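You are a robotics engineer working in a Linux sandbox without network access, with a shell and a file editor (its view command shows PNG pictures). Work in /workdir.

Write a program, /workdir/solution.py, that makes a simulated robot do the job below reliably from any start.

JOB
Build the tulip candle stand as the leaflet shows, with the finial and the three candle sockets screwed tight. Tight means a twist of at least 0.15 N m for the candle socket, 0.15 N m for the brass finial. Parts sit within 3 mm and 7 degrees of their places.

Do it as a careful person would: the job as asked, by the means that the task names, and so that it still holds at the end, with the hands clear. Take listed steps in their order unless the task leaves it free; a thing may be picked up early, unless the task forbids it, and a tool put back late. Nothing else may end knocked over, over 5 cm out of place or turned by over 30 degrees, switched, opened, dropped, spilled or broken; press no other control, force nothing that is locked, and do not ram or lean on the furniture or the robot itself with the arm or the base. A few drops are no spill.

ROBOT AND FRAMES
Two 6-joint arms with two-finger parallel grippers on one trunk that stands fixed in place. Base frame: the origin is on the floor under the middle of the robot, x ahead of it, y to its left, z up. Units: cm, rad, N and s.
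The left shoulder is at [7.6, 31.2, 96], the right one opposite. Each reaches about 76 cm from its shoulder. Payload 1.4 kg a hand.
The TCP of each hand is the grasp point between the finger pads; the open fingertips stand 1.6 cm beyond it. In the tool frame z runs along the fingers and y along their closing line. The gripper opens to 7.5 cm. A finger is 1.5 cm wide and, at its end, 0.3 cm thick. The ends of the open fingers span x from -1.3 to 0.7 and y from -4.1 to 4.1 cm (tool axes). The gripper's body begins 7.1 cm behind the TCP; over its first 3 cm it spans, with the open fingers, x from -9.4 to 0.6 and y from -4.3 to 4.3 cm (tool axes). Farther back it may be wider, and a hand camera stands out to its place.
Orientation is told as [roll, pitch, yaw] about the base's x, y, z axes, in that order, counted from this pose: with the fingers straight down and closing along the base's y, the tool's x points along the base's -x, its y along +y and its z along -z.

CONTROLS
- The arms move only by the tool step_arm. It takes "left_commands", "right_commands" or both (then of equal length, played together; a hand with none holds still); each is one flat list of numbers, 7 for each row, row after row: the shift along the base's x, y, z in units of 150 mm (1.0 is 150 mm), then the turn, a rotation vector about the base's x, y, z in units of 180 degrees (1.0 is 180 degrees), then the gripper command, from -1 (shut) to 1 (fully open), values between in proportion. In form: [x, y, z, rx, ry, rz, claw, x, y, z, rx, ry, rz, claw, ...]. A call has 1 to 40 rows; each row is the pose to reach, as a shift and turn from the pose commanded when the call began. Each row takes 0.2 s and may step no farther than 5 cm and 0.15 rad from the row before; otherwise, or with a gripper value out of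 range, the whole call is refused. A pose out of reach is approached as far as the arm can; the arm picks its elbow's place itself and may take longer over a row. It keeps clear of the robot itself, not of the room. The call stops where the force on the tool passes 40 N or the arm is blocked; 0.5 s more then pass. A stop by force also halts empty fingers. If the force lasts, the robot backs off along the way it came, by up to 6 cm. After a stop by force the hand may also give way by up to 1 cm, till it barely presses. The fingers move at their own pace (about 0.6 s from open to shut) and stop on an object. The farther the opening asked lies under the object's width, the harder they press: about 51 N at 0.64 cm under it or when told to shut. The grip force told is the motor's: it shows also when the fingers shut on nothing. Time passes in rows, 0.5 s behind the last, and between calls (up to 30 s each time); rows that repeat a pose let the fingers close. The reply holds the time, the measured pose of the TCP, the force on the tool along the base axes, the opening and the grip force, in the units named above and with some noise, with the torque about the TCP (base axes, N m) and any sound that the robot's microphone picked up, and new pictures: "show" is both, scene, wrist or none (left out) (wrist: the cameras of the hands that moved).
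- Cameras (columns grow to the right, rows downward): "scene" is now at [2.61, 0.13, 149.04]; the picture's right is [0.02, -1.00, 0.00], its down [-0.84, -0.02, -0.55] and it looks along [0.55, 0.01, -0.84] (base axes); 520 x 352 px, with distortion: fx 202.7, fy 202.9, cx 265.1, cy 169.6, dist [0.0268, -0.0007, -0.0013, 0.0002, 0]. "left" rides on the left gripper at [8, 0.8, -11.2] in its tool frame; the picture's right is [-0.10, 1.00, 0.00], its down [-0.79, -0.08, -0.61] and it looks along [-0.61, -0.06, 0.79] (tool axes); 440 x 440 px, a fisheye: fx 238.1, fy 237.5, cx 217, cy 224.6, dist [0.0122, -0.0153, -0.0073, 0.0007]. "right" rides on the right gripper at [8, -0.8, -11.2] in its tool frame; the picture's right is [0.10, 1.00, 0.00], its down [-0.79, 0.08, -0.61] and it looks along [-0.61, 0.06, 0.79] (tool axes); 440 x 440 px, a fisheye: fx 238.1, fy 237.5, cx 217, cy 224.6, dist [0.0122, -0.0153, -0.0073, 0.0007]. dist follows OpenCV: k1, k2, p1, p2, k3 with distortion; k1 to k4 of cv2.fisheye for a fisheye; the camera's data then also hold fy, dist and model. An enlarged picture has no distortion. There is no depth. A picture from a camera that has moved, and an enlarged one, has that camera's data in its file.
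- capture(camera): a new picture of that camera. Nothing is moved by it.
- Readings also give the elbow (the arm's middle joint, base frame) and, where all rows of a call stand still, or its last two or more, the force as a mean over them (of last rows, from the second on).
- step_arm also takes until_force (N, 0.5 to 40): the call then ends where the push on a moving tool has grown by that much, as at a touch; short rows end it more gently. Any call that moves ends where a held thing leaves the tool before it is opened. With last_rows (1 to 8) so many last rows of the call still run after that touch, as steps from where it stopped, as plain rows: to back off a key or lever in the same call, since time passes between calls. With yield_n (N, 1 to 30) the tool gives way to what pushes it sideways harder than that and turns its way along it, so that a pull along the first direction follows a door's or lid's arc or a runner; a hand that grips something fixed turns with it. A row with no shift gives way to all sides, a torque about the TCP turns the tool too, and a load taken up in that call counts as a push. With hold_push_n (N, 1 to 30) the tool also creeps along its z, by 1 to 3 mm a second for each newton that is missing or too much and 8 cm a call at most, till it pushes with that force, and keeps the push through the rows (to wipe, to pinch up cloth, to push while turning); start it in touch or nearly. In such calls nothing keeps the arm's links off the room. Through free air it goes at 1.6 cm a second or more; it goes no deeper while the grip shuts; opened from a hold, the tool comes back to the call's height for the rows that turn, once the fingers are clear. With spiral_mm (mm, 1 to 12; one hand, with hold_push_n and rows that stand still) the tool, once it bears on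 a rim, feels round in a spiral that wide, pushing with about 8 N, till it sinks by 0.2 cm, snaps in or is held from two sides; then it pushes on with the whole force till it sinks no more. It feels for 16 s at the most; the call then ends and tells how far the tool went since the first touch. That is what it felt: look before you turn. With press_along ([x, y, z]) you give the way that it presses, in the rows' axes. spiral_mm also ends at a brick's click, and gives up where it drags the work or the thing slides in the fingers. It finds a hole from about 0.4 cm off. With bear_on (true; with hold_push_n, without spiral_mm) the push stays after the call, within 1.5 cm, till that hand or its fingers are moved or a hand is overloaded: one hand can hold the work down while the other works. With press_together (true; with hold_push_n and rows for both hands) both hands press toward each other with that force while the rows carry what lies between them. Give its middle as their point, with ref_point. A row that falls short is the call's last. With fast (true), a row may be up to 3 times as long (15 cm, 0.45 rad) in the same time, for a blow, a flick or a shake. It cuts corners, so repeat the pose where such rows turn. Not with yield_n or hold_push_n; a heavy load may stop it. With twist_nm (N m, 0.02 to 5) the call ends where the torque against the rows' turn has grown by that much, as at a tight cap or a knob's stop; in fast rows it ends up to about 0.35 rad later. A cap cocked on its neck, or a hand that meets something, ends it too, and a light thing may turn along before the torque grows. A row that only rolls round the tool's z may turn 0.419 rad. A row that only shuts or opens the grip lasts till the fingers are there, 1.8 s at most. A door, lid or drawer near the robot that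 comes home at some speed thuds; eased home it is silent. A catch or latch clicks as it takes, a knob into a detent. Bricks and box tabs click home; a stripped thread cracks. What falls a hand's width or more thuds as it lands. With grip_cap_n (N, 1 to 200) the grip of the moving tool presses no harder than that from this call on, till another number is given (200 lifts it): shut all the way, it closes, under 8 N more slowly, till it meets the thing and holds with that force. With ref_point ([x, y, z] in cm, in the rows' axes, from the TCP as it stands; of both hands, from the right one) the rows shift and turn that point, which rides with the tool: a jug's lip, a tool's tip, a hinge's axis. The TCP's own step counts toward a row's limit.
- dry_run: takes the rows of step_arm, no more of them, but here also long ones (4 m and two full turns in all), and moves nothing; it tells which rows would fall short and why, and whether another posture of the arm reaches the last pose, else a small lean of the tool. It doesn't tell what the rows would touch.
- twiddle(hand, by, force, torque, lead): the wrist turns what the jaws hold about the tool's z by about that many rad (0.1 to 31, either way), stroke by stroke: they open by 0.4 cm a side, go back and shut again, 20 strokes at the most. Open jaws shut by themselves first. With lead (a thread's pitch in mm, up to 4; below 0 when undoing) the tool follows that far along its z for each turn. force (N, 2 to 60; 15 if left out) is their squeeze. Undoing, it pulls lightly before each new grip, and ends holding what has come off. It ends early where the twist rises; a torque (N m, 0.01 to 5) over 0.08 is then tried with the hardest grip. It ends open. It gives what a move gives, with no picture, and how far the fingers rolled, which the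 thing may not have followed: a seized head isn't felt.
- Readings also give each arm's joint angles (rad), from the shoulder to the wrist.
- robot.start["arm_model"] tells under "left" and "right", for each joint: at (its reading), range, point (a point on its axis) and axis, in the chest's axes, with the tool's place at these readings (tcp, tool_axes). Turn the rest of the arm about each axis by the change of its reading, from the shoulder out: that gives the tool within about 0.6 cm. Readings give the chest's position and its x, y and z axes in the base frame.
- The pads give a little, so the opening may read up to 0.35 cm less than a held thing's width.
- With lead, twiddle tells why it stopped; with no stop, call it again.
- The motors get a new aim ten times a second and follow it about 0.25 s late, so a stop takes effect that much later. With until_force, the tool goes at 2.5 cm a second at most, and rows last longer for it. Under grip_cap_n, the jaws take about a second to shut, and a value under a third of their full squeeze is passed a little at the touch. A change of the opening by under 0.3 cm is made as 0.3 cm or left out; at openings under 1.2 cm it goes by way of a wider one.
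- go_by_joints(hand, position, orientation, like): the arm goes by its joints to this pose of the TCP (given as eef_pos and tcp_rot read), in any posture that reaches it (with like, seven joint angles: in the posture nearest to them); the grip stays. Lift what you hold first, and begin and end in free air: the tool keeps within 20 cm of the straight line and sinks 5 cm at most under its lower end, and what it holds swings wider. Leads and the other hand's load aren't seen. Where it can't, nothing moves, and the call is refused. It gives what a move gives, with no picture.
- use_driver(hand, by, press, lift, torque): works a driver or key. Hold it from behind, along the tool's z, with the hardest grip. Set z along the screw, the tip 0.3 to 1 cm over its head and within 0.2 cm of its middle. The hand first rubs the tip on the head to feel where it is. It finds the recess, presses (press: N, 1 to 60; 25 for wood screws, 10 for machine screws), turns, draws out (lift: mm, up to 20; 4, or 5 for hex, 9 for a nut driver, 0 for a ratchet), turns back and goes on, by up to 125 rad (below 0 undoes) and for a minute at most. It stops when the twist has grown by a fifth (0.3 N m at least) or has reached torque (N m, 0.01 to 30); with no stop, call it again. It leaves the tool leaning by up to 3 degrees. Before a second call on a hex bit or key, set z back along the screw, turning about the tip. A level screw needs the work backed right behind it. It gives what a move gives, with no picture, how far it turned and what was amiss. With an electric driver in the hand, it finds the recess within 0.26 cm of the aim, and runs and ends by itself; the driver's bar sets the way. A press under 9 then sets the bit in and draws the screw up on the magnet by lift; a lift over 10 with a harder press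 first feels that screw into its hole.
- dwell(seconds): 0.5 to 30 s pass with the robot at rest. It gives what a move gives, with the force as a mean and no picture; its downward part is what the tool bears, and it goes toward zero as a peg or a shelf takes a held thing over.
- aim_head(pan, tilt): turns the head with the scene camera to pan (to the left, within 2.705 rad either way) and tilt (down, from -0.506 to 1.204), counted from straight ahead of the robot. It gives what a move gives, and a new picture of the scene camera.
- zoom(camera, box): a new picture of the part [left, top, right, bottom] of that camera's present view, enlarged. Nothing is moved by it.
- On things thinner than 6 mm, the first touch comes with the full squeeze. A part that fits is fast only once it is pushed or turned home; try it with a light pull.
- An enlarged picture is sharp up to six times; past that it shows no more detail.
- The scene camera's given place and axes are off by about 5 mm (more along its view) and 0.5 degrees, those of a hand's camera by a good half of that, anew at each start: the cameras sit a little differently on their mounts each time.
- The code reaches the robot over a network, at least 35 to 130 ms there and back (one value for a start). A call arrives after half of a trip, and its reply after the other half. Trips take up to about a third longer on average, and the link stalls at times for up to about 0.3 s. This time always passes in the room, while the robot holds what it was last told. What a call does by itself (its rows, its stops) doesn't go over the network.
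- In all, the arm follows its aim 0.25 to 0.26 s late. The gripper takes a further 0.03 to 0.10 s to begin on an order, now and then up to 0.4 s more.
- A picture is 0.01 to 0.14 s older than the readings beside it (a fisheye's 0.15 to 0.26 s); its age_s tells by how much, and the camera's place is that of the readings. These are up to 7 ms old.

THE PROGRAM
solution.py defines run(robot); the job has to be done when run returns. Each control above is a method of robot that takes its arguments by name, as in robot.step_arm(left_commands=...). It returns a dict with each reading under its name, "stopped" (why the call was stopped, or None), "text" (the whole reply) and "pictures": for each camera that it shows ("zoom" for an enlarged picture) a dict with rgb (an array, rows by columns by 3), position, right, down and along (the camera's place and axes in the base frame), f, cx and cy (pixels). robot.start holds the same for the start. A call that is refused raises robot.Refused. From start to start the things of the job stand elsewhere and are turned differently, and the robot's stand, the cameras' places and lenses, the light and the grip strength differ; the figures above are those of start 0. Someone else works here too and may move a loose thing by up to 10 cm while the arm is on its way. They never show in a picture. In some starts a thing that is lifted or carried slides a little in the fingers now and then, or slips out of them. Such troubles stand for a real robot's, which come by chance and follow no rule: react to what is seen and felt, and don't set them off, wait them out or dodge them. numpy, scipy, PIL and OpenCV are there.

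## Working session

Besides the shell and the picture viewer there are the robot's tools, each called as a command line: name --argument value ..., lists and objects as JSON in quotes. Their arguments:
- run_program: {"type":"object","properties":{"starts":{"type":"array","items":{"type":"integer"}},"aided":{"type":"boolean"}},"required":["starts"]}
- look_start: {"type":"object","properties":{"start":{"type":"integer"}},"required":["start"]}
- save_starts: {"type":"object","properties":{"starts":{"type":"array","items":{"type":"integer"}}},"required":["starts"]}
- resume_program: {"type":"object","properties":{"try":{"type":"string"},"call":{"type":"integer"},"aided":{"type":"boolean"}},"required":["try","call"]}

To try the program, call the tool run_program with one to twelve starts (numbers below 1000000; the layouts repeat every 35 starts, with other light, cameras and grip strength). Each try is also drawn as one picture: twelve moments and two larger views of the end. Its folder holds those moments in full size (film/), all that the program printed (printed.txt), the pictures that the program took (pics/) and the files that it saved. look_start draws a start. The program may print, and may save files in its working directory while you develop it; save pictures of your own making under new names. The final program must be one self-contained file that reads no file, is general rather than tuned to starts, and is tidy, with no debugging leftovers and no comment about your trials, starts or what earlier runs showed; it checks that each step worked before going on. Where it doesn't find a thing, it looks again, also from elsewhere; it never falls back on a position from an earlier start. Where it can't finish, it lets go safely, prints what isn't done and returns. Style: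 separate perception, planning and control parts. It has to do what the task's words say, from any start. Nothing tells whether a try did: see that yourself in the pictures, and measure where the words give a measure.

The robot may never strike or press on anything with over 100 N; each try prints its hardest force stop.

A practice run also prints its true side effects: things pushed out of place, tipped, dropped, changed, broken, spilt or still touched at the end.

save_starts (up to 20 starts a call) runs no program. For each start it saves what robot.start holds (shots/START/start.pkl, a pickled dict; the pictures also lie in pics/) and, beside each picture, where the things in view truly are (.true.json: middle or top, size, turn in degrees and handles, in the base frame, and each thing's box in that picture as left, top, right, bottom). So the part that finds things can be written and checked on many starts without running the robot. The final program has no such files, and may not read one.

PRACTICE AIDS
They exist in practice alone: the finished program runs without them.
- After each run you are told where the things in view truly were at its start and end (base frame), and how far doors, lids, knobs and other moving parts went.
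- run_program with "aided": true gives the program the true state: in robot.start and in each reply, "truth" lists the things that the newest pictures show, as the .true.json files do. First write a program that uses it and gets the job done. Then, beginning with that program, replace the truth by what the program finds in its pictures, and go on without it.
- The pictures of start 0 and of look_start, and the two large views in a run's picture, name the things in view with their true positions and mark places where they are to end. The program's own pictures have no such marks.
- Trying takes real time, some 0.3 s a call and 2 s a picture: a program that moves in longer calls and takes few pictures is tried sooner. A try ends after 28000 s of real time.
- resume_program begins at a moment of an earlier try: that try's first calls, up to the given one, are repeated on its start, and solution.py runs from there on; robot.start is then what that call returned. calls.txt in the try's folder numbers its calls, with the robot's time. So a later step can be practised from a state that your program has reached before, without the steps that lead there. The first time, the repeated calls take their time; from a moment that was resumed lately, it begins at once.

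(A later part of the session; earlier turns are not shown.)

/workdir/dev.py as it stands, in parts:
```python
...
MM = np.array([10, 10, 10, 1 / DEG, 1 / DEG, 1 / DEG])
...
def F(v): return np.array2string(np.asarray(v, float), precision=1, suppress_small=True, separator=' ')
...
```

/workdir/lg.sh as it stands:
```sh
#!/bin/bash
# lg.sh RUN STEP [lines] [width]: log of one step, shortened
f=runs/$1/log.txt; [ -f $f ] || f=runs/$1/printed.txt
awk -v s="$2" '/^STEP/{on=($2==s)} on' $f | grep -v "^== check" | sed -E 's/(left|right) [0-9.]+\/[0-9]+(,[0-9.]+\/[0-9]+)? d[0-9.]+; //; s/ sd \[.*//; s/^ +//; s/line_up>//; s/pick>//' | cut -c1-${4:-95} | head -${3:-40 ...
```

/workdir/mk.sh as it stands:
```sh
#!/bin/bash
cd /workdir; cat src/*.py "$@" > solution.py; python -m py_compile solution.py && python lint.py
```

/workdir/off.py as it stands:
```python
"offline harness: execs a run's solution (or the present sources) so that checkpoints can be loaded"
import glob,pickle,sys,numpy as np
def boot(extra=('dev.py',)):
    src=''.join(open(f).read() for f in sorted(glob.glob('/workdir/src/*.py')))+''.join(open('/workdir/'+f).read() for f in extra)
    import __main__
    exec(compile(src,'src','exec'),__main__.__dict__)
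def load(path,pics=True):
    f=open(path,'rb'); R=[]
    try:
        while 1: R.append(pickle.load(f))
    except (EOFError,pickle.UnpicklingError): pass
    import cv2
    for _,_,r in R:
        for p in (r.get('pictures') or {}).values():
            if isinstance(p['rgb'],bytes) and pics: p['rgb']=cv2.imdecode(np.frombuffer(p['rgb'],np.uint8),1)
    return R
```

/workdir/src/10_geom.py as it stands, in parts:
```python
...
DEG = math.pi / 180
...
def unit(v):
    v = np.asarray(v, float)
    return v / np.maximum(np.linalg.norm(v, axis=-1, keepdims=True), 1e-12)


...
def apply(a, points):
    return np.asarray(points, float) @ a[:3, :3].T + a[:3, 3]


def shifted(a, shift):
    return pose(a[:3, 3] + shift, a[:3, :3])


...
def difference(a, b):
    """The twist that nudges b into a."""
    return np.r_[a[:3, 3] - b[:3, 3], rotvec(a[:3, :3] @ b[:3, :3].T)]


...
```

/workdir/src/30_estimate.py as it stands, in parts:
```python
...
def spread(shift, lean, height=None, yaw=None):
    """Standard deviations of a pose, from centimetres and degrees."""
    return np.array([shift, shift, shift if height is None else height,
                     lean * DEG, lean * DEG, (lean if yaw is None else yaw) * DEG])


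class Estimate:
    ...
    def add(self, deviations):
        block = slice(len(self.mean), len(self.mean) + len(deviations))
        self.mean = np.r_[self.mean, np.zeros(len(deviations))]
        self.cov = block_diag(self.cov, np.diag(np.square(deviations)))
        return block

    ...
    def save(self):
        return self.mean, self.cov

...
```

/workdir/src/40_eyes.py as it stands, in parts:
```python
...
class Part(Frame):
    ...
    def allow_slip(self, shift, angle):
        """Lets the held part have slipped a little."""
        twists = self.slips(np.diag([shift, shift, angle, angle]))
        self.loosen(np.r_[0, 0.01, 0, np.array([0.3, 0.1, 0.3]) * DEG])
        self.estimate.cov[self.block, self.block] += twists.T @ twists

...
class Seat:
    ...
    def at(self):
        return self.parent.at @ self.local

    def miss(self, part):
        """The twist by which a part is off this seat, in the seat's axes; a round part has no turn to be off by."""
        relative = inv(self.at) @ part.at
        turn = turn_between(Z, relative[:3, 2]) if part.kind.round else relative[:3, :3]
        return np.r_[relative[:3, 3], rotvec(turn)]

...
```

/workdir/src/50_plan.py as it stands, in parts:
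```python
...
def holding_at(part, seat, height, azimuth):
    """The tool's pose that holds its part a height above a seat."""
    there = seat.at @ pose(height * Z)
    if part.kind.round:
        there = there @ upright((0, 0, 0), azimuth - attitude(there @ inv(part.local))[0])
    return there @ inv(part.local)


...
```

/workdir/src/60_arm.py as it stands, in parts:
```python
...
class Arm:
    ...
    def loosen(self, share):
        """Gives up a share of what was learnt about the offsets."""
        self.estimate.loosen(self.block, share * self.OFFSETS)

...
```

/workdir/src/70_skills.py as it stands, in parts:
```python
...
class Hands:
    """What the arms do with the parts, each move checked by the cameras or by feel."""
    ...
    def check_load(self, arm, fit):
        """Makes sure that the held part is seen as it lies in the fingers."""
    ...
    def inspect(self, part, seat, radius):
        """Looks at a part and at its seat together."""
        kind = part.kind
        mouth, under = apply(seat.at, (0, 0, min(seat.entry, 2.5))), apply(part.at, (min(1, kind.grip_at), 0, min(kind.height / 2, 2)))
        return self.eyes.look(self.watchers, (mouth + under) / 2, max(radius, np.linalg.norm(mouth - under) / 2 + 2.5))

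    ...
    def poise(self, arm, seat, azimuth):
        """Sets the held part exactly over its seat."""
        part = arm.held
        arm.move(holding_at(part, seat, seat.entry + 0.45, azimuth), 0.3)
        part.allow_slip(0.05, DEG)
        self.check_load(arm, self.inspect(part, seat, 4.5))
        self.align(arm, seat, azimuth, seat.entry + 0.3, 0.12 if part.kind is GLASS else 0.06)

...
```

```bash
cd /workdir; ./lg.sh 017_start3 socket2 80 130 | tail -32; python - <<'E'
import off
R=off.load('runs/017_start3/rec.pkl',False)
for i,(n,k,r) in enumerate(R):
    if r.get('stopped') and i>500: print(i,r['text'][:700].replace('\n',' | ')); break
E
```

```text
inspect miss [ 0.5  3.1 51.8  0.3  0.8  0. ]
#127 poise: socket 0.56/139,0.56/90 d0.2; foot 0.00/4,0.00/0 d0.9; branch 0.76/27,0.63/129 d0.9; pan 0.55/282,0.48/285 d0.9
inspect miss [-1.8 -0.4 13.2 -0.2  0.1  0. ]
align [-0.2 -0.3 14.   0.  -0.5  0. ]
#128 lower: socket 0.56/139,0.57/60 d0.2; foot 0.00/5,0.77/35 d0.7; branch 0.59/11,0.62/114 d0.6; pan 0.53/249,0.47/252 d0.7
inspect miss [ 0.1 -0.3  3.   0.3  0.   0. ]
turn free 110 deg T [-0.32  0.13  0.07] f [-1.4 -1.6  0.4] w 2.83 az -18
start_thread True miss [-0.8 -3.8  7.4 -1.8  0.6  0. ] f [ 0.4 -0.7 -2.6]
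choose_stroke right tilt 25 angle 140
#129 screw: foot 0.66/41 d3.1; branch 0.66/64 d2.8; pan 0.54/263 d3.3; socket 0.19/165 d2.4
inspect miss [ 0.5 -3.9  5.1 -2.3  0.1  0. ]
Trouble: the candle socket is not where it was
#130 survey: foot 0.57/346 d2.6; branch 0.64/60 d2.5; branch 0.39/86 d2.6; branch 0.54/58 d2.5; disc 0.69/162 d2.6
#131 survey: glass 0.00/0,0.00/0,0.73/446 d0.4; glass 0.00/0,0.00/0,0.73/438 d0.9; glass 0.00/0,0.00/0,0.73/450 d0.3; socket 0.74/
survey lost [] foot [39.8 -1.1 74.1]
choose_stroke left tilt 5 angle 180
choose_stroke right tilt 25 angle 140
choose_stroke left tilt 5 angle 180
#132 approach: foot 0.56/345 d3.0; branch 0.26/35 d2.7; disc 0.48/135 d2.7; finial 0.56/119 d2.7
#133 approach: foot 0.59/229 d0.9; branch 0.26/20 d0.8; pan 0.50/248 d0.8; socket 0.62/169 d0.7
choose_stroke left tilt 5 angle 180
#134 screw: foot 0.67/148 d3.8; branch 0.70/62 d3.3; pan 0.48/244 d3.1; socket 0.58/191 d3.5
inspect miss [ 0.3 -0.6  2.7 -1.   0.2  0. ]
turn free 180 deg T [0.03 0.21 0.03] f [ 2.6 -1.2  2.3] w 2.78 az -123
[call 633 stopped: stopped in row 5 (left hand): the torque grew by the amount asked; the commanded pose is now the measured one]
turn tight 180 deg T [-0.24 -0.17 -0.06] f [ 0.8 -1.1  0.3] w 2.78 az 49
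#135 screw: foot 0.67/154 d0.7; branch 0.69/64 d0.7; pan 0.51/237 d0.7; socket 0.62/191 d1.2
inspect miss [ 0.3 -0.5  2.1 -1.   0.1  0. ]
[call 640 stopped: stopped in row 3 (left hand): the torque grew by the amount asked; the commanded pose is now the measured one]
turn tight 180 deg T [0.1  0.12 0.  ] f [0.9 0.1 1.4] w 2.81 az 52
#136 check_seated: foot 0.56/275 d4.9; branch 0.40/36 d4.0; pan 0.53/284 d3.2; socket 0.63/190 d4.2
inspect miss [-0.  -0.8  1.4 -0.6  0.9  0. ]
564 clock: 1284.8 | left_eef_pos: [23.69, 42.46, 99.22] | left_tcp_rot: [0.064, -0.497, 0.203] | left_force: [0.2, 0.4, 0.3] | left_wrist_torque: [0.02, 0.01, -0.05] | left_grip_width: 7.49 | left_finger_force: 0.0 | left_joint angles: [-0.651, -0.511, 0.0, 2.185, 0.986, 1.422, -0.394] | left_elbow: [-2.7, 23.41, 118.98] | right_eef_pos: [48.09, -6.03, 91.09] | right_tcp_rot: [-0.03, -0.462, 1.628] | right_force: [-2.5, -0.8, -2.4] | right_wrist_torque: [0.0, 0.14, -0.05] | right_grip_width: 2.74 | right_finger_force: 34.8 | right_joint angles: [0.456, 0.735, 0.0, 1.093, 1.094, 1.159, -1.121] | right_elbow: [23.71, -21.29, 115.6] | right joints allow a turn about the tool's z of: [3.316, -0.873] | chest position: [-0.01, 0.01, 96.
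```

```bash
cd /workdir; python - <<'E'
import off
R=off.load('runs/017_start3/rec.pkl',False)
print(R[564][2]['text'][700:].replace('\n',' | ')[:600])
for i in range(600,650):
    n,k,r=R[i]
    t=[x for x in r.get('truth',[]) if 'socket' in str(x.get('name',x))]
    if t: print(i,[x.get('middle') for x in t if x.get('middle') and x['middle'][2]>80])
for i in range(628,643):
    n,k,r=R[i]
    if n=='step_arm': print(i,len(k.get('left_commands',[]))//7,r['left_tcp_rot'],r['left_wrist_torque'],r['left_joint angles'][4:],r['left_grip_width'],(r['stopped'] or '')[:20])
E
```

```text
02] | chest axes: [[1.0, 0.0, -0.0001], [0.0, 1.0, 0.0], [0.0001, 0.0, 1.0]] | head pan, tilt: [0.002, 0.998] | stopped in row 5 (right hand): the torque grew by the amount asked; the commanded pose is now the measured one
600 []
601 []
602 []
603 []
604 []
605 []
606 []
607 []
608 []
609 []
610 []
611 []
612 []
613 []
614 []
615 []
616 []
617 []
618 []
619 []
620 []
621 []
622 []
623 []
624 []
625 []
626 []
627 []
628 []
629 []
630 []
631 []
632 []
633 []
634 []
635 []
636 []
637 []
638 []
639 []
640 []
641 []
642 []
643 []
644 []
645 []
646 []
647 []
648 []
649 []
628 18 [0.094, -0.084, -2.245] [0.03, 0.21, 0.03] [1.091, 1.496, -1.492] 2.78 
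629 4 [0.096, -0.084, -2.248] [0.25, 0.13, -0.01] [1.087, 1.494, -1.496] 2.78 
630 2 [0.095, -0.084, -2.25] [0.04, -0.01, 0.01] [1.086, 1.494, -1.494] 4.49 
631 36 [-0.049, -0.087, 0.887] [0.01, 0.02, 0.01] [1.145, 1.653, 1.47] 4.49 
632 2 [-0.053, -0.086, 0.894] [0.0, 0.0, -0.04] [1.136, 1.651, 1.477] 2.78 
633 18 [-0.047, -0.089, 0.78] [-0.24, -0.17, -0.06] [1.145, 1.649, 1.367] 2.78 stopped in row 5 (le
634 4 [-0.047, -0.091, 0.777] [-0.23, -0.12, 0.04] [1.143, 1.651, 1.365] 2.78 
635 2 [-0.045, -0.091, 0.775] [0.04, 0.0, 0.03] [1.143, 1.649, 1.365] 4.49 
636 6 [-0.075, -0.098, 0.88] [-0.04, 0.03, -0.05] [1.108, 1.66, 1.47] 4.49 
638 2 [-0.072, -0.11, 0.885] [-0.02, 0.0, -0.03] [1.119, 1.674, 1.477] 4.49 
639 2 [-0.072, -0.11, 0.887] [0.0, 0.0, 0.0] [1.119, 1.674, 1.477] 2.81 
640 18 [-0.073, -0.112, 0.843] [0.1, 0.12, 0.0] [1.11, 1.672, 1.433] 2.81 stopped in row 3 (le
641 4 [-0.073, -0.112, 0.84] [0.06, 0.13, 0.03] [1.11, 1.672, 1.431] 2.81 
642 2 [-0.075, -0.112, 0.836] [0.05, 0.01, 0.03] [1.11, 1.672, 1.431] 4.51 
```

```bash
cd /workdir; grep -n "left the tool" runs/018_start14/log.txt | head -3; grep -vE "^TRIAL|retry|^    (align|inspect)" runs/018_start14/log.txt | tail -22 | cut -c1-170; grep -c . runs/018_start14/log.txt; grep -E "^Trouble|thud|sound" runs/018_start10/log.txt | cut -c1-200
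```

```text
727:   [call 1249 stopped: stopped in row 4 (left hand): the held thing left the tool; the commanded pose is now the measured one]
728:Trouble: stopped in row 4 (left hand): the held thing left the tool; the commanded pose is now the measured one
Trouble: the branch does not go on its place
  #349 survey: foot 0.57/553 d1.1; branch 0.59/235 d1.1
  #350 survey: glass 0.00/0,0.00/0,0.72/447 d0.6; glass 0.00/0,0.00/0,0.69/449 d2.2; glass 0.00/0,0.00/0,0.72/450 d2.4; branch 0.00/0,0.53/262,0.00/0 d1.5; pan 0.58/120,0
    survey lost [] foot [39.4 -5.9 74.1]
  #351 line_up: left 0.59/66,0.64/28 d0.0; branch 0.45/299,0.44/260 d1.6; foot 0.64/530,0.59/498 d2.0; branch 0.39/188,0.53/99 d2.0
  #353 line_up>poise: left 0.54/14,0.55/32 d0.0; branch 0.48/177,0.47/260 d1.0; foot 0.61/456,0.61/463 d0.8; branch 0.50/193,0.57/88 d0.9
  #355 : left 0.69/23,0.61/42 d0.0; branch 0.59/164,0.24/255 d8.2; foot 0.60/436,0.60/421 d0.9; branch 0.55/179,0.56/97 d0.8
  #357 poise: left 0.66/26,0.60/33 d0.0; branch 0.59/170,0.45/260 d0.9; foot 0.56/440,0.59/452 d1.9; branch 0.49/165,0.55/89 d1.7
  #359 : left 0.76/24,0.60/48 d0.0; branch 0.61/131,0.32/261 d0.8; foot 0.55/410,0.58/400 d1.4; branch 0.49/112,0.48/80 d1.3
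  #361 poise: left 0.76/20,0.58/31 d0.0; branch 0.60/168,0.35/261 d2.5; foot 0.57/436,0.60/456 d1.0; branch 0.50/165,0.53/87 d0.9
  #363 : left 0.71/26,0.33/39 d0.0; branch 0.59/160,0.28/239 d11.1; foot 0.57/423,0.58/437 d3.1; branch 0.51/107,0.52/96 d3.0
  #365 poise: left 0.78/24,0.61/32 d0.0; branch 0.61/170,0.36/265 d0.8; foot 0.61/402,0.60/444 d3.3; branch 0.60/51,0.53/90 d3.0
  #367 : left 0.71/27,0.43/44 d0.0; branch 0.63/136,0.47/274 d1.6; foot 0.62/405,0.57/407 d0.9; branch 0.00/5,0.54/68 d1.0
  #369 poise: left 0.81/23,0.51/29 d0.0; branch 0.60/181,0.43/242 d0.2; foot 0.59/400,0.59/459 d0.7; branch 0.58/59,0.54/89 d0.6
  #371 lower: left 0.73/26,0.44/36 d0.0; branch 0.67/147,0.47/260 d0.3; foot 0.58/394,0.59/417 d1.0; branch 0.56/24,0.53/82 d0.9
  #373 lower>poise: left 0.80/23,0.45/32 d0.0; branch 0.59/181,0.48/270 d0.1; foot 0.59/399,0.57/452 d1.1; branch 0.57/58,0.53/88 d1.0
   [call 1249 stopped: stopped in row 4 (left hand): the held thing left the tool; the commanded pose is now the measured one]
Trouble: stopped in row 4 (left hand): the held thing left the tool; the commanded pose is now the measured one
Giving up: no attempt worked
   [call 1250: heard: thud, thud, thud, thud]
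Not done: 2 x branch, 1 x locking disc, 1 x finial, 3 x wax pan, 3 x candle socket, 3 x candle, 3 x glass
clock 2457.5
732
Trouble: stopped in row 19 (right hand): the arm was blocked; the commanded pose is now the measured one
Trouble: the branch does not go on its place
Trouble: the branch is not where it was
Trouble: the branch is not where it was
Trouble: the branch is not where it was
```

```bash
cd /workdir; ls runs/018_start14 | grep -v "^f[0-9]" | head -20; ls runs/018_start14/film | head -20; tail -30 runs/018_start14/calls.txt | cut -c1-140
```

```text
calls.txt
ck_branch1.pkl
ck_branch2.pkl
film
film.png
log.txt
pics
printed.txt
rec.pkl
solution.py
00_0s.png
01_58s.png
02_109s.png
03_228s.png
04_368s.png
05_580s.png
06_805s.png
07_1000s.png
08_1241s.png
09_1699s.png
10_2092s.png
11_2458s.png
1227 2405.3 s step_arm
1228 2406.4 s step_arm
1229 2407.4 s step_arm
1230 2409.1 s step_arm
1231 2410.2 s step_arm
1232 2412.6 s step_arm
1233 2414.1 s step_arm
1234 2414.2 s zoom
1235 2414.4 s zoom
1236 2418.6 s step_arm
1237 2420.5 s step_arm
1238 2420.6 s zoom
1239 2420.8 s zoom
1240 2424.9 s step_arm
1241 2426.0 s step_arm
1242 2427.1 s step_arm
1243 2428.1 s step_arm
1244 2429.2 s step_arm
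1245 2430.8 s step_arm
1246 2431.9 s step_arm
1247 2433.0 s step_arm
1248 2435.3 s step_arm
1249 2437.2 s step_arm
1250 2438.4 s step_arm
1251 2439.9 s step_arm
1252 2443.2 s step_arm
1253 2444.7 s step_arm
1254 2448.2 s step_arm
1255 2452.0 s step_arm
1256 2457.5 s step_arm
```

```bash
cd /workdir; cat > x7.py <<'E'
def ease_down(arm, seat, azimuth, heights, lean0):
    part = arm.held; way = (apply(arm.at, -17 * Z) - part.at[:3, 3]) * (1, 1, 0); way = way / max(np.linalg.norm(way), 6); log = []
    w = seat.at[:3, :3].T @ unit(way)
    def move(height, lean):
        arm.move(shifted(holding_at(part, seat, height, azimuth), lean * way), 0.25, arm.bearing_force)
        m = seat.miss(part) * 10; log.append('%.1f/%.1f/%.0f' % (m[:3] @ w, m[:3] @ np.cross(Z, w), m[2]))
    for height in heights:
        for lean in (lean0, lean0 + 0.1):
            move(height, lean if height > 0 else lean / 2)
            if seat.miss(part)[2] < height + 0.35: break
            log.append('B'); move(seat.miss(part)[2] + 0.1, lean + 0.1)
        else: break
    return ' '.join(log)
_lower = Hands.lower; DONE = set()
def lower_x(self, arm, seat, azimuth):
    part = arm.held; first = part.local
    n = 0 if id(seat) in DONE else 3 if not DONE else 9; DONE.add(id(seat))
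    for trial in range(n + 1):
        lean = [0.16, 0.08, 0.24][trial % 3]
        log = ease_down(arm, seat, azimuth, (1.55, 1.05, 0.5, -0.05), lean)
        part.allow_slip(0.05, 4 * DEG); self.eyes.foot.loosen(spread(0.03, 0, 0, 0.3))
        self.check_load(arm, self.inspect(part, seat, 4.5))
        piv = np.linalg.norm(difference(part.local, first)[3:]) / DEG
        print('TRIAL', lean, log, 'seen', F(seat.miss(part) * MM), 'pivot %.1f' % piv)
        if (piv > 8 or trial == n) and seat.miss(part)[2] < 0.3: return
        if piv > 14 or arm.link.robot.n > 520: raise KeyboardInterrupt
        arm.move(shifted(arm.at, (seat.entry + 0.9 - seat.miss(part)[2]) * Z), 0.3)
        self.poise(arm, seat, azimuth)
    raise KeyboardInterrupt
Hands.lower = lower_x
STOP_AT = 'disc1'
E
./mk.sh dev.py x7.py >/dev/null
```

```text
(no output)
```

run_program --starts '[5,10,14,13]' --aided true

```text
start 5: the program ran to its end; ended at 537 s after 309 calls; force stops 0; side effects: laleh arm1 is still touched; picture: runs/019_start5/film.png
truly, at the start (base frame, cm): candle stand foot middle [48.7, 2.6, 81.9], turned -69.0 degrees; wax pan middle [36.7, -24.8, 75.1], turned -93.0 degrees; short candle middle [38.3, 28.2, 77.7], turned -81.0 degrees; red tulip glass middle [36.3, -34.0, 79.1], turned -93.0 degrees; brass branch middle [53.9, 39.8, 77.0], turned -81.0 degrees; brass branch middle [45.4, 38.5, 77.0], turned -81.0 degrees; wax pan middle [45.3, -25.2, 75.1], turned -93.0 degrees; short candle middle [46.8, 29.5, 77.7], turned -81.0 degrees; red tulip glass middle [53.5, -34.9, 79.1], turned -93.0 degrees; red tulip glass middle [44.9, -34.5, 79.1], turned -93.0 degrees; wax pan middle [53.9, -25.6, 75.1], turned -93.0 degrees; short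 candle middle [55.3, 30.8, 77.7], turned -81.0 degrees; brass branch middle [36.9, 37.2, 77.0], turned -81.0 degrees; locking disc middle [50.8, 23.5, 75.1], turned -81.0 degrees; candle socket middle [37.1, -17.1, 75.9], turned -93.0 degrees; candle socket middle [45.7, -17.5, 75.9], turned -93.0 degrees
truly, at the end (base frame, cm): candle stand foot middle [37.2, -2.3, 81.9], turned -111.0 degrees; wax pan middle [36.7, -24.8, 75.1], turned -93.0 degrees; short candle middle [38.3, 28.2, 77.7], turned -81.0 degrees; red tulip glass middle [36.3, -34.0, 79.1], turned -93.0 degrees; brass branch middle [53.9, 39.8, 77.0], turned -81.0 degrees; brass branch middle [33.1, -5.5, 89.1], turned -141.0 degrees; wax pan middle [45.3, -25.2, 75.1], turned -93.0 degrees; short candle middle [46.8, 29.5, 77.7], turned -81.0 degrees; red tulip glass middle [53.5, -34.9, 79.1], turned -93.0 degrees; red tulip glass middle [44.9, -34.5, 79.1], turned -93.0 degrees; wax pan middle [53.9, -25.6, 75.1], turned -93.0 degrees; short candle middle [55.3, 30.8, 77.7], turned -81.0 degrees; brass branch middle [42.1, -4.1, 86.9], turned -21.0 degrees; locking disc middle [50.8, 23.5, 75.1], turned -81.0 degrees; candle socket middle [37.1, -17.1, 75.9], turned -93.0 degrees; candle socket middle [45.7, -17.5, 75.9], turned -93.0 degrees
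  File "solution.py", line 2258, in mount
    hands.lower(arm, seat, azimuth)
    ~~~~~~~~~~~^^^^^^^^^^^^^^^^^^^^
  File "solution.py", line 2452, in lower_x
    raise KeyboardInterrupt
KeyboardInterrupt

start 10: the program ran to its end; ended at 291 s after 146 calls; force stops 0; side effects: laleh arm0 is still touched; picture: runs/019_start10/film.png
truly, at the start (base frame, cm): candle stand foot middle [55.7, 9.7, 81.9], turned -66.0 degrees; wax pan middle [40.6, -22.9, 75.1], turned -90.0 degrees; short candle middle [41.8, 36.5, 77.7], turned -90.0 degrees; red tulip glass middle [40.5, -32.2, 79.1], turned -90.0 degrees; brass branch middle [59.0, 45.5, 77.0], turned -90.0 degrees; brass branch middle [50.4, 45.5, 77.0], turned -90.0 degrees; wax pan middle [49.2, -22.9, 75.1], turned -90.0 degrees; short candle middle [50.4, 36.4, 77.7], turned -90.0 degrees; red tulip glass middle [57.7, -32.3, 79.1], turned -90.0 degrees; red tulip glass middle [49.1, -32.2, 79.1], turned -90.0 degrees; wax pan middle [57.8, -23.0, 75.1], turned -90.0 degrees; short candle middle [59.0, 36.4, 77.7], turned -90.0 degrees; brass branch middle [41.8, 45.5, 77.0], turned -90.0 degrees; locking disc middle [53.3, 29.9, 75.1], turned -90.0 degrees; candle socket middle [40.7, -15.2, 75.9], turned -90.0 degrees; candle socket middle [49.3, -15.2, 75.9], turned -90.0 degrees
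truly, at the end (base frame, cm): candle stand foot middle [44.0, -0.4, 81.9], turned -111.0 degrees; wax pan middle [40.6, -22.9, 75.1], turned -90.0 degrees; short candle middle [41.8, 36.5, 77.7], turned -90.0 degrees; red tulip glass middle [40.5, -32.2, 79.1], turned -90.0 degrees; brass branch middle [59.0, 45.5, 77.0], turned -90.0 degrees; brass branch middle [50.4, 45.5, 77.0], turned -90.0 degrees; wax pan middle [49.2, -22.9, 75.1], turned -90.0 degrees; short candle middle [50.4, 36.4, 77.7], turned -90.0 degrees; red tulip glass middle [57.7, -32.3, 79.1], turned -90.0 degrees; red tulip glass middle [49.1, -32.2, 79.1], turned -90.0 degrees; wax pan middle [57.8, -23.0, 75.1], turned -90.0 degrees; short candle middle [59.0, 36.4, 77.7], turned -90.0 degrees; brass branch middle [48.9, -2.3, 89.0], turned -21.0 degrees; locking disc middle [53.3, 29.9, 75.1], turned -90.0 degrees; candle socket middle [40.7, -15.2, 75.9], turned -90.0 degrees; candle socket middle [49.3, -15.2, 75.9], turned -90.0 degrees
place_foot Trouble: stopped in row 19 (right hand): the arm was blocked; the commanded pose is now the measured
  File "solution.py", line 2258, in mount
    hands.lower(arm, seat, azimuth)
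    ~~~~~~~~~~~^^^^^^^^^^^^^^^^^^^^
  File "solution.py", line 2452, in lower_x
    raise KeyboardInterrupt
KeyboardInterrupt

start 14: the program ran to its end; ended at 591 s after 319 calls; force stops 0; side effects: laleh arm1 is still touched; picture: runs/019_start14/film.png
truly, at the start (base frame, cm): candle stand foot middle [53.7, 1.0, 81.9], turned -78.0 degrees; wax pan middle [36.7, -29.6, 75.1], turned -92.0 degrees; short candle middle [38.3, 26.4, 77.7], turned -86.0 degrees; red tulip glass middle [36.4, -38.9, 79.1], turned -92.0 degrees; brass branch middle [54.9, 36.6, 77.0], turned -86.0 degrees; brass branch middle [46.3, 36.0, 77.0], turned -86.0 degrees; wax pan middle [45.3, -29.9, 75.1], turned -92.0 degrees; short candle middle [46.9, 27.0, 77.7], turned -86.0 degrees; red tulip glass middle [53.6, -39.4, 79.1], turned -92.0 degrees; red tulip glass middle [45.0, -39.2, 79.1], turned -92.0 degrees; wax pan middle [53.9, -30.1, 75.1], turned -92.0 degrees; short candle middle [55.5, 27.5, 77.7], turned -86.0 degrees; brass branch middle [37.8, 35.5, 77.0], turned -86.0 degrees; locking disc middle [50.3, 20.7, 75.1], turned -86.0 degrees; candle socket middle [36.9, -21.9, 75.9], turned -92.0 degrees; candle socket middle [45.5, -22.2, 75.9], turned -92.0 degrees
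truly, at the end (base frame, cm): candle stand foot middle [39.1, -3.6, 81.9], turned -114.0 degrees; wax pan middle [36.7, -29.6, 75.1], turned -92.0 degrees; short candle middle [38.3, 26.4, 77.7], turned -86.0 degrees; red tulip glass middle [36.4, -38.9, 79.1], turned -92.0 degrees; brass branch middle [54.9, 36.5, 77.0], turned -86.0 degrees; brass branch middle [34.9, -6.6, 89.1], turned -143.0 degrees; wax pan middle [45.3, -29.9, 75.1], turned -92.0 degrees; short candle middle [46.9, 27.0, 77.7], turned -86.0 degrees; red tulip glass middle [53.6, -39.4, 79.1], turned -92.0 degrees; red tulip glass middle [45.0, -39.2, 79.1], turned -92.0 degrees; wax pan middle [53.9, -30.1, 75.1], turned -92.0 degrees; short candle middle [55.5, 27.5, 77.7], turned -86.0 degrees; brass branch middle [43.8, -5.7, 86.9], turned -24.0 degrees; locking disc middle [50.3, 20.7, 75.1], turned -86.0 degrees; candle socket middle [36.9, -21.9, 75.9], turned -92.0 degrees; candle socket middle [45.5, -22.2, 75.9], turned -92.0 degrees
  File "solution.py", line 2258, in mount
    hands.lower(arm, seat, azimuth)
    ~~~~~~~~~~~^^^^^^^^^^^^^^^^^^^^
  File "solution.py", line 2452, in lower_x
    raise KeyboardInterrupt
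KeyboardInterrupt

start 13: the program ran to its end; ended at 712 s after 354 calls; force stops 0; side effects: none; picture: runs/019_start13/film.png
truly, at the start (base frame, cm): candle stand foot middle [53.3, 14.5, 81.9], turned -74.0 degrees; wax pan middle [41.1, -15.4, 75.1], turned -88.0 degrees; short candle middle [42.3, 40.3, 77.7], turned -87.0 degrees; red tulip glass middle [41.4, -24.7, 79.1], turned -88.0 degrees; brass branch middle [58.9, 50.4, 77.0], turned -87.0 degrees; brass branch middle [50.4, 49.8, 77.0], turned -87.0 degrees; wax pan middle [49.7, -15.1, 75.1], turned -88.0 degrees; short candle middle [50.9, 40.8, 77.7], turned -87.0 degrees; red tulip glass middle [58.6, -24.1, 79.1], turned -88.0 degrees; red tulip glass middle [50.0, -24.4, 79.1], turned -88.0 degrees; wax pan middle [58.3, -14.8, 75.1], turned -88.0 degrees; short candle middle [59.5, 41.3, 77.7], turned -87.0 degrees; brass branch middle [41.8, 49.3, 77.0], turned -87.0 degrees; locking disc middle [54.3, 34.5, 75.1], turned -87.0 degrees; candle socket middle [40.9, -7.7, 75.9], turned -88.0 degrees; candle socket middle [49.5, -7.4, 75.9], turned -88.0 degrees
truly, at the end (base frame, cm): candle stand foot middle [42.5, 6.1, 81.9], turned -101.0 degrees; wax pan middle [41.1, -15.4, 75.1], turned -88.0 degrees; short candle middle [42.3, 40.3, 77.7], turned -87.0 degrees; red tulip glass middle [41.4, -24.7, 79.1], turned -88.0 degrees; brass branch middle [40.7, 11.1, 86.9], turned 109.0 degrees; brass branch middle [39.0, 2.2, 86.9], turned -131.0 degrees; wax pan middle [49.7, -15.1, 75.1], turned -88.0 degrees; short candle middle [50.9, 40.8, 77.7], turned -87.0 degrees; red tulip glass middle [58.6, -24.1, 79.1], turned -88.0 degrees; red tulip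 glass middle [50.0, -24.4, 79.1], turned -88.0 degrees; wax pan middle [58.3, -14.8, 75.1], turned -88.0 degrees; short candle middle [59.5, 41.3, 77.7], turned -87.0 degrees; brass branch middle [47.5, 5.1, 86.9], turned -11.0 degrees; locking disc middle [54.3, 34.5, 75.1], turned -87.0 degrees; candle socket middle [40.9, -7.7, 75.9], turned -88.0 degrees; candle socket middle [49.5, -7.4, 75.9], turned -88.0 degrees
place_foot Trouble: stopped in row 19 (right hand): the arm was blocked; the commanded pose is now the measured
disc1 Giving up: dev stop
Not done: 1 x locking disc, 1 x finial, 3 x wax pan, 3 x candle socket, 3 x candle, 3 x glass
clock 712.3
```

```bash
cd /workdir; for s in 5 10 14 13; do echo "== $s"; grep -E "^TRIAL|^STEP branch" runs/019_start$s/log.txt | sed -E 's/ +/ /g; s/\[ /[/g; s/TRIAL //' | cut -c1-190 | head -32; done
```

```text
== 5
STEP branch1 clock 89 [39.4 -2.2 84.1]
0.16 1.6/-0.2/18 1.4/-0.6/9 1.5/-0.6/3 1.4/-0.3/0 seen [-0.3 -0.5 0.2 -0.3 0.3 0.1] pivot 0.4
0.08 1.0/-0.4/16 0.8/-0.2/6 0.4/-0.9/-0 0.1/0.3/0 seen [-0. -0.5 0.3 -0. 0.4 0.2] pivot 0.6
0.24 1.0/4.1/20 B 1.5/-0.4/20 0.3/-0.4/15 1.1/-0.5/9 0.6/-0.5/2 1.1/-0.2/0 seen [-0.6 -0.4 0.5 -0.2 0.6 0.1] pivot 1.0
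0.16 0.5/-0.5/14 0.3/-0.2/11 0.3/-0.2/6 0.5/0.0/0 seen [-0. -0.4 0.2 -0.1 -0.1 0.3] pivot 1.0
STEP branch2 clock 221 [36.1 -2.9 84.4]
0.16 0.4/0.0/18 0.1/1.1/17 B 1.4/0.2/18 1.3/1.7/17 B 2.9/0.4/18 seen [-0. -1.8 18.8 -0.3 0.1 -0.3] pivot 0.6
0.08 -0.8/3.1/20 B 1.2/0.5/20 1.3/-0.3/17 1.0/0.2/17 B 1.4/-0.4/18 0.8/0.7/17 B 3.0/0.1/20 seen [-0.9 -3. 19.2 -0.9 0.3 0.9] pivot 2.4
0.24 0.9/1.6/16 1.2/2.1/11 0.6/1.4/9 B 0.9/1.9/12 1.0/1.8/9 B 1.3/1.8/9 seen [0.1 0.4 9. -0.7 0.3 1. ] pivot 1.8
0.16 0.1/0.7/18 0.5/0.5/11 0.6/0.7/6 0.7/0.6/1 seen [-0.3 0.5 0.7 -0.1 -0.2 -0.1] pivot 2.1
0.08 -0.6/1.8/19 -0.4/-0.3/12 -0.2/0.3/5 -0.5/0.2/3 B -0.3/0.4/3 -0.4/0.4/3 seen [0. 0.4 2.7 0.1 -0.1 0.6] pivot 2.4
0.24 1.6/1.9/18 0.7/0.9/10 1.0/1.6/5 0.8/1.6/3 B 1.0/1.8/6 0.9/1.9/4 B 1.3/1.9/5 seen [0.2 0.5 4.7 0.3 -0.1 0.5] pivot 2.6
0.16 1.8/0.3/19 B 1.3/1.3/18 1.2/1.9/18 0.8/1.2/10 0.7/1.0/7 0.7/1.3/7 B 0.8/0.8/8 0.9/1.2/6 B 1.2/1.4/7 seen [0. 0.3 6.4 -1. -0.1 0.3] pivot 2.4
0.08 0.9/0.8/17 1.6/1.3/10 1.2/0.4/4 1.0/0.5/0 seen [-0.3 0.2 -0. -0.3 -0.3 -0.2] pivot 1.7
0.24 0.8/0.3/18 0.6/0.7/12 0.2/0.4/4 0.3/-0.0/4 B 0.5/0.7/6 0.4/0.2/2 seen [0.1 0.6 2.5 0.1 0.3 0.2] pivot 2.9
0.16 1.3/1.6/19 0.5/1.2/12 0.8/1.3/8 0.4/1.5/7 B 0.9/1.9/11 0.2/0.8/6 B 1.1/1.9/7 seen [0.1 0.4 6.3 -0.8 0.1 0.4] pivot 2.7
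== 10
STEP branch1 clock 138 [44.6 -1.1 84.3]
0.16 1.5/-0.3/13 1.5/-0.2/10 1.1/0.1/7 0.7/-0.2/1 seen [0.2 -0.3 -0.1 0.3 -0.2 -0.3] pivot 0.5
0.08 0.8/0.8/21 B 1.7/0.5/24 1.4/0.3/19 0.5/0.2/14 0.2/-0.2/8 0.9/0.2/1 seen [0.4 -0.2 0. -0. 0. -0. ] pivot 0.4
0.24 1.6/0.1/17 1.7/-0.2/11 1.8/-0.1/6 0.7/-0.1/0 seen [0.3 -0.6 -0.1 -0. -0. 0.1] pivot 0.5
0.16 1.0/1.0/20 B 1.8/0.2/21 1.8/0.1/19 B 2.4/-0.4/19 seen [-0.9 -1.4 18.6 0.2 0. -0.1] pivot 0.6
== 14
STEP branch1 clock 90 [40.6 -4.7 84.3]
0.16 -0.3/1.1/18 0.1/0.4/11 -0.1/0.1/7 -0.8/-0.2/-0 seen [-0.1 0. 0.7 -0.5 1.2 0.4] pivot 1.4
0.08 0.4/-0.0/16 0.4/-0.1/6 0.5/-0.0/3 0.2/-0.2/-1 seen [-0.4 -0.4 -0.1 -0.2 0.3 0.1] pivot 1.6
0.24 0.7/0.0/15 0.9/0.2/10 1.1/0.4/4 0.2/-0.0/-0 seen [-0.1 -0.4 0.1 0.1 -0.5 0.3] pivot 1.7
0.16 1.7/0.7/19 B 2.7/-1.5/20 1.8/0.0/19 0.7/-0.5/11 0.5/-0.3/5 0.7/-0.2/1 seen [-0.2 0. 0.7 0.1 -0.4 0.1] pivot 1.8
STEP branch2 clock 237 [37.7 -5.2 84.4]
0.16 -2.0/3.5/20 B 0.2/2.3/23 0.8/2.0/19 0.5/1.7/18 B 1.6/0.7/19 0.3/1.3/14 0.4/1.3/13 B 0.4/1.2/14 0.4/1.4/13 B 0.2/1.4/15 seen [0.2 1.5 15.1 -0.2 0.3 0.4] pivot 1.1
0.08 0.5/0.3/16 0.5/0.2/12 0.7/0.5/11 B 0.6/0.8/11 0.8/0.6/10 B 0.6/0.4/11 seen [-0. 1.2 11. 0.1 0.2 0.3] pivot 1.6
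0.24 0.4/0.6/18 0.4/0.9/11 0.2/0.6/11 B 0.2/1.0/13 0.4/1.2/10 B 0.3/1.0/11 seen [0.2 1.3 10.5 0.5 0.3 0.2] pivot 1.5
0.16 0.4/-0.3/18 0.2/0.2/12 0.0/0.1/11 B 0.5/0.2/11 0.1/-0.1/9 B 0.4/0.6/11 seen [0.1 1.4 10.4 0.6 0.2 -0.2] pivot 1.6
0.08 0.3/-0.1/17 0.2/-0.5/12 0.6/-0.1/8 0.3/-0.4/7 B 0.9/-0.1/7 0.5/0.2/6 B 1.0/0.8/8 seen [0. 1.6 7.6 1.4 0.4 -0.2] pivot 2.6
0.24 0.4/-0.0/17 0.6/0.3/13 0.3/0.3/11 B 0.8/0.5/12 0.7/0.7/9 B 0.4/0.7/10 seen [0.1 1.3 9.5 0.3 0. -0.3] pivot 2.6
0.16 -0.1/-0.5/17 0.1/0.3/13 -0.0/0.2/11 B -0.0/0.1/12 0.2/0.0/9 B 0.3/0.1/9 seen [-0.1 1.2 9.3 0.5 -0. 0. ] pivot 2.8
0.08 -0.1/-0.5/16 -0.3/-0.6/12 -0.5/-0.3/11 B 0.3/0.3/11 0.2/0.4/9 B 0.1/0.5/11 seen [0. 1.3 10.7 0.2 0.2 -0.2] pivot 2.8
0.24 0.7/0.1/19 0.6/0.3/12 0.6/0.6/10 B 0.3/0.5/11 1.0/0.5/8 0.6/0.1/7 B 0.6/0.6/8 0.4/0.4/7 B 0.5/0.9/8 seen [0. 1.1 7.9 0.5 0.2 -0.1] pivot 3.1
0.16 0.1/0.1/18 -0.1/0.1/13 0.3/0.6/11 B 0.5/0.6/12 0.3/0.6/10 B 0.3/0.9/13 seen [0.1 1.4 13.4 0.3 0.1 0.1] pivot 3.4
== 13
STEP branch1 clock 135 [44.1 6.3 84.3]
0.16 1.5/-0.4/16 1.4/-0.6/10 1.3/-0.3/6 0.8/-0.2/0 seen [0.2 -0.5 -0.1 -0.2 0.2 -0.1] pivot 0.3
0.08 0.4/-0.1/17 0.8/-0.7/11 0.8/-0.5/6 0.3/-0.6/1 seen [-0.3 -0.5 0.3 -0. 0.2 -0.2] pivot 0.3
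0.24 1.4/-0.3/18 1.3/-0.7/10 1.5/-0.1/8 1.3/-0.1/3 seen [0.2 -0.3 1.4 0.2 0. -0.5] pivot 0.5
0.16 1.0/-0.4/17 0.9/-0.4/9 0.9/-0.7/4 1.4/-0.6/2 seen [-0.3 -0.6 2.1 -0. 0.2 -0.4] pivot 0.6
STEP branch2 clock 266 [41.3 5.2 84.4]
0.16 0.2/0.4/15 0.6/0.7/12 0.6/1.1/6 -0.1/0.2/0 seen [-0.1 -0.4 0.1 -0.3 0. -0.1] pivot 0.7
0.08 0.5/0.4/17 0.1/0.1/11 0.1/0.1/5 -0.2/0.6/2 seen [0.1 -0. 1.5 0.5 -0.2 0.4] pivot 0.6
0.24 0.8/0.9/18 0.8/1.3/14 0.4/0.9/8 0.2/0.7/2 seen [-0. -0.4 2.1 0.3 0.2 0.5] pivot 0.6
0.16 0.3/0.7/18 0.7/1.1/12 0.2/0.9/6 0.0/0.5/0 seen [-0.3 -0.3 -0.1 0.4 -0.2 0.2] pivot 0.7
0.08 0.3/0.2/18 0.5/0.7/11 0.5/0.4/5 -0.1/0.4/1 seen [-0.4 0. 0.1 0.2 0.1 -0. ] pivot 0.6
0.24 0.2/0.1/17 0.3/0.2/13 -0.1/0.2/6 -0.2/-0.1/1 seen [-0. -0.5 0.3 0.1 0. 0.2] pivot 0.6
0.16 0.1/0.4/16 0.3/0.2/12 0.7/0.5/6 0.3/-0.2/0 seen [-0.2 -0.5 -0.1 -0.2 -0.2 -0.1] pivot 0.6
0.08 0.2/0.3/17 0.2/0.2/11 0.1/0.1/7 -0.0/0.3/1 seen [-0.2 -0.5 0.7 0.1 0.1 0.2] pivot 0.5
0.24 0.5/0.5/18 0.8/0.9/12 0.4/0.4/6 0.4/0.4/1 seen [0. -0.3 0. -0.1 0. 0.1] pivot 0.6
0.16 0.3/0.5/17 0.1/0.3/13 -0.1/0.1/7 -0.2/0.5/1 seen [-0.4 -0.6 0.2 -0.2 0. 0.2] pivot 0.7
STEP branch3 clock 556 [41.7 8.2 84.6]
0.16 0.0/0.0/16 -0.0/-0.2/12 0.5/-0.5/6 0.4/-0.2/1 seen [0.1 -0.6 0.7 -0.1 0.3 1. ] pivot 1.0
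0.08 -0.6/-2.0/20 B 1.4/-0.9/21 0.4/-2.3/19 -0.1/-3.1/14 -1.3/-4.4/12 B 0.9/-0.4/14 1.0/1.3/6 0.7/1.2/5 B 1.1/1.0/6 0.8/0.7/3 B 1.8/0.3/4 seen [-0.7 0.7 14.8 4.3 9.8 -0.3] pivot 10.6
0.24 0.4/-0.5/14 0.4/-0.6/10 0.5/-0.3/4 -0.2/-0.2/1 seen [-0.2 -1.8 0.5 0. 0.5 1.7] pivot 10.9
```

```bash
cd /workdir; grep -nE "^TRIAL|^  #" runs/019_start14/log.txt | grep -A1 -B2 "seen \[-0.   1.2 11.\|seen \[ 0.2  1.3 10.5" | cut -c1-200; ls runs/019_start14 runs/019_start14/pics | head -30
```

```text
89:  #48 : left 0.69/22,0.22/29 d0.0; branch 0.57/144,0.50/178 d0.1; foot 0.67/450,0.59/409 d0.6; branch 0.57/157,0.57/56 d0.6
91:  #49  retry: left 0.69/22,0.22/29 d0.0; branch 0.57/144,0.50/178 d0.1; foot 0.67/450,0.59/409 d0.6; branch 0.57/157,0.57/56 d0.6
92:TRIAL 0.08 0.5/0.3/16 0.5/0.2/12 0.7/0.5/11 B 0.6/0.8/11 0.8/0.6/10 B 0.6/0.4/11 seen [-0.   1.2 11.   0.1  0.2  0.3] pivot 1.6
93:  #50 poise: left 0.72/19,0.48/25 d0.0; branch 0.52/175,0.49/195 d0.2; foot 0.66/402,0.59/416 d0.8; branch 0.63/177,0.54/59 d0.7
--
97:  #52 : left 0.67/21,0.25/29 d0.0; branch 0.56/142,0.50/179 d0.2; foot 0.67/441,0.58/410 d1.1; branch 0.57/162,0.53/55 d1.0
99:  #53  retry: left 0.67/21,0.25/29 d0.0; branch 0.56/142,0.50/179 d0.2; foot 0.67/441,0.58/410 d1.1; branch 0.57/162,0.53/55 d1.0
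100:TRIAL 0.24 0.4/0.6/18 0.4/0.9/11 0.2/0.6/11 B 0.2/1.0/13 0.4/1.2/10 B 0.3/1.0/11 seen [ 0.2  1.3 10.5  0.5  0.3  0.2] pivot 1.5
101:  #54 poise: left 0.78/17,0.49/22 d0.0; branch 0.53/175,0.51/191 d0.5; foot 0.64/392,0.59/429 d1.4; branch 0.62/180,0.56/56 d1.3
runs/019_start14:
calls.txt
ck_branch1.pkl
ck_branch2.pkl
f001.jpg
f002.jpg
f003.jpg
f004.jpg
f005.jpg
f006.jpg
f007.jpg
f008.jpg
f009.jpg
f010.jpg
f011.jpg
f012.jpg
f013.jpg
f014.jpg
f015.jpg
f016.jpg
f017.jpg
f018.jpg
f019.jpg
f020.jpg
f021.jpg
f022.jpg
f023.jpg
f024.jpg
f025.jpg
f026.jpg
```

```bash
cd /workdir; python - <<'E'
from PIL import Image
import numpy as np
ims=[Image.open('runs/019_start14/f%03d.jpg'%k) for k in (50,52)]
w,h=ims[0].size
out=Image.new('RGB',(int(w*1.5),int(h*3)))
for i,im in enumerate(ims): out.paste(im.resize((int(w*1.5),int(h*1.5)),Image.BICUBIC),(0,int(i*h*1.5)))
out.save('v/a.png')
E
```

```text
(no output)
```

View /workdir/v/a.png

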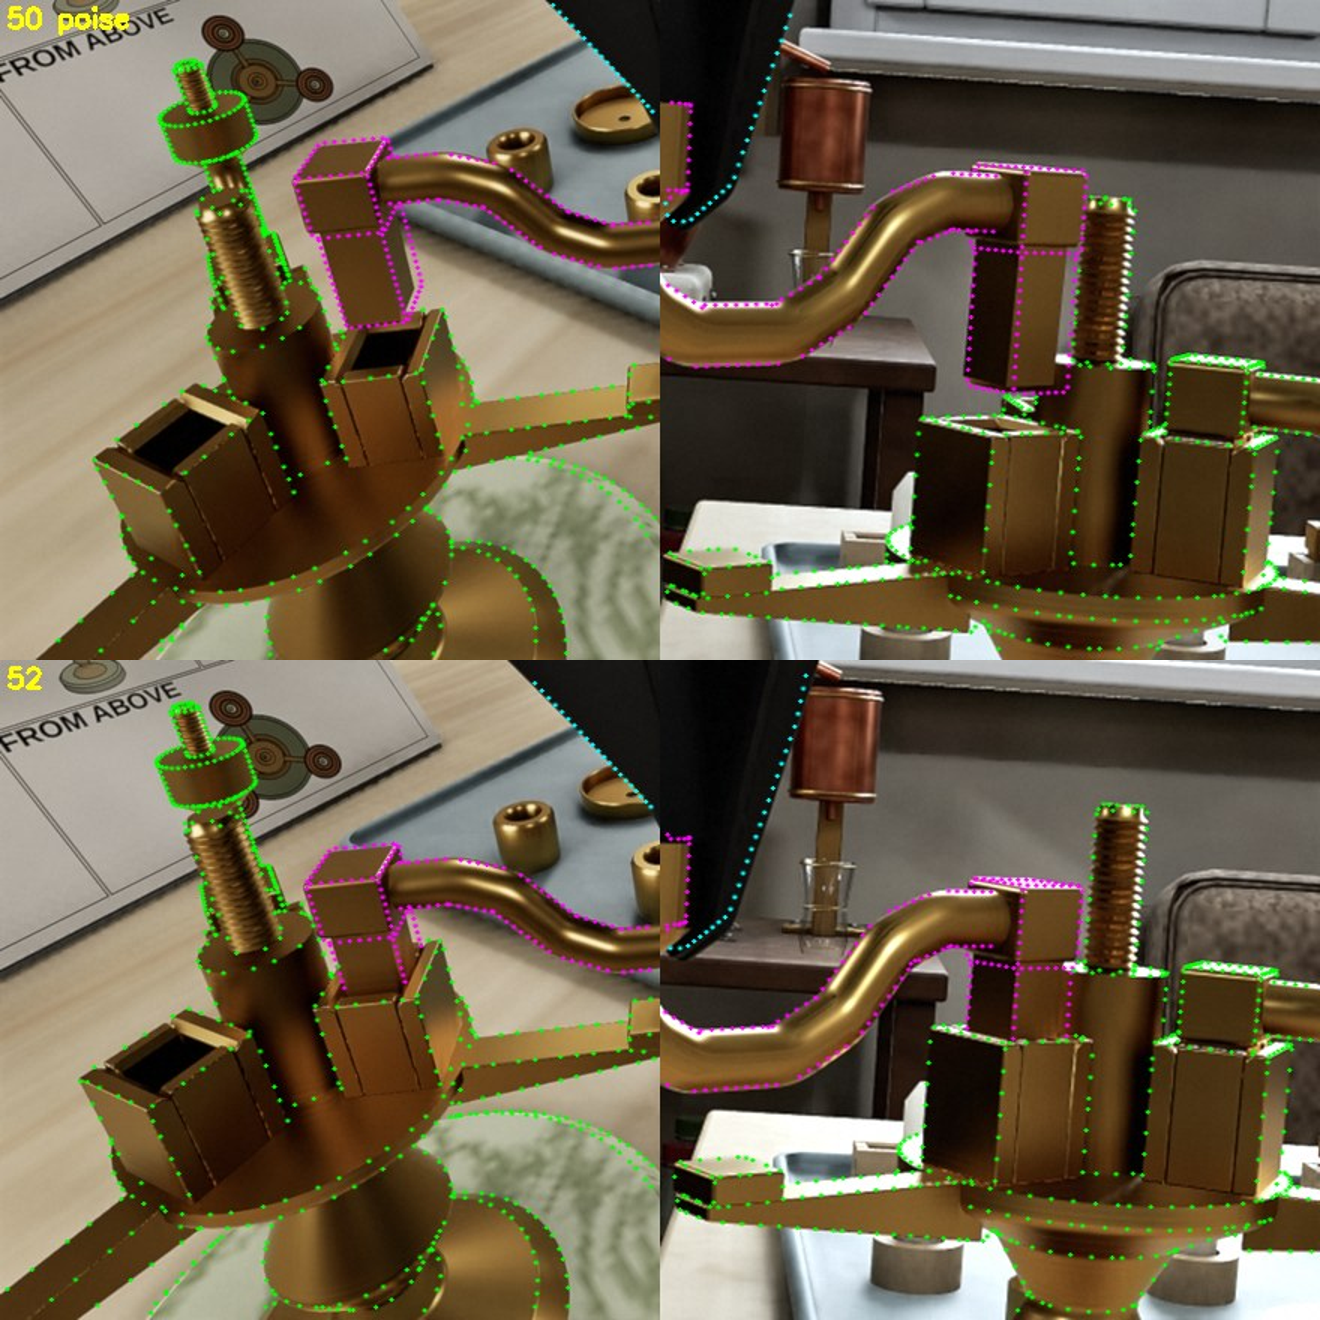

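```bash
cd /workdir; python - <<'E'
from PIL import Image
import numpy as np, off, cv2
R=off.load('runs/019_start14/rec.pkl',False)
z=[i for i,r in enumerate(R) if r[2].get('pictures') and i>0]
im=np.array(Image.open('runs/019_start14/f050.jpg'))
best=[]
for half in (im[:,:440],im[:,440:]):
    sc=[]
    for i in z:
        p=list(R[i][2]['pictures'].values())[0]; a=cv2.imdecode(np.frombuffer(p['rgb'],np.uint8),1)[::-1,::-1]
        if a.shape==half.shape: sc.append((np.abs(a.astype(int)-half).mean(),i,a))
    sc.sort(key=lambda t:t[0]); print(sc[0][:2]); best.append(sc[0][2])
def up(a,box): return np.array(Image.fromarray(np.ascontiguousarray(a)).crop(box).resize((620,620),Image.BICUBIC))
g=lambda a:(255*(a/255.)**0.6).astype(np.uint8)
b1=(170,80,330,240);b2=(170,100,340,270+20)
b2=(160,100,340,280)
Image.fromarray(np.vstack([np.hstack([g(up(best[0],b1)),g(up(best[1],b2))]),np.hstack([g(up(im[:,:440],b1)),g(up(im[:,440:],b2))])])).save('v/a.png')
E
```

```text
(np.float64(4.971844008264463), 171)
(np.float64(4.528846418732782), 172)
```

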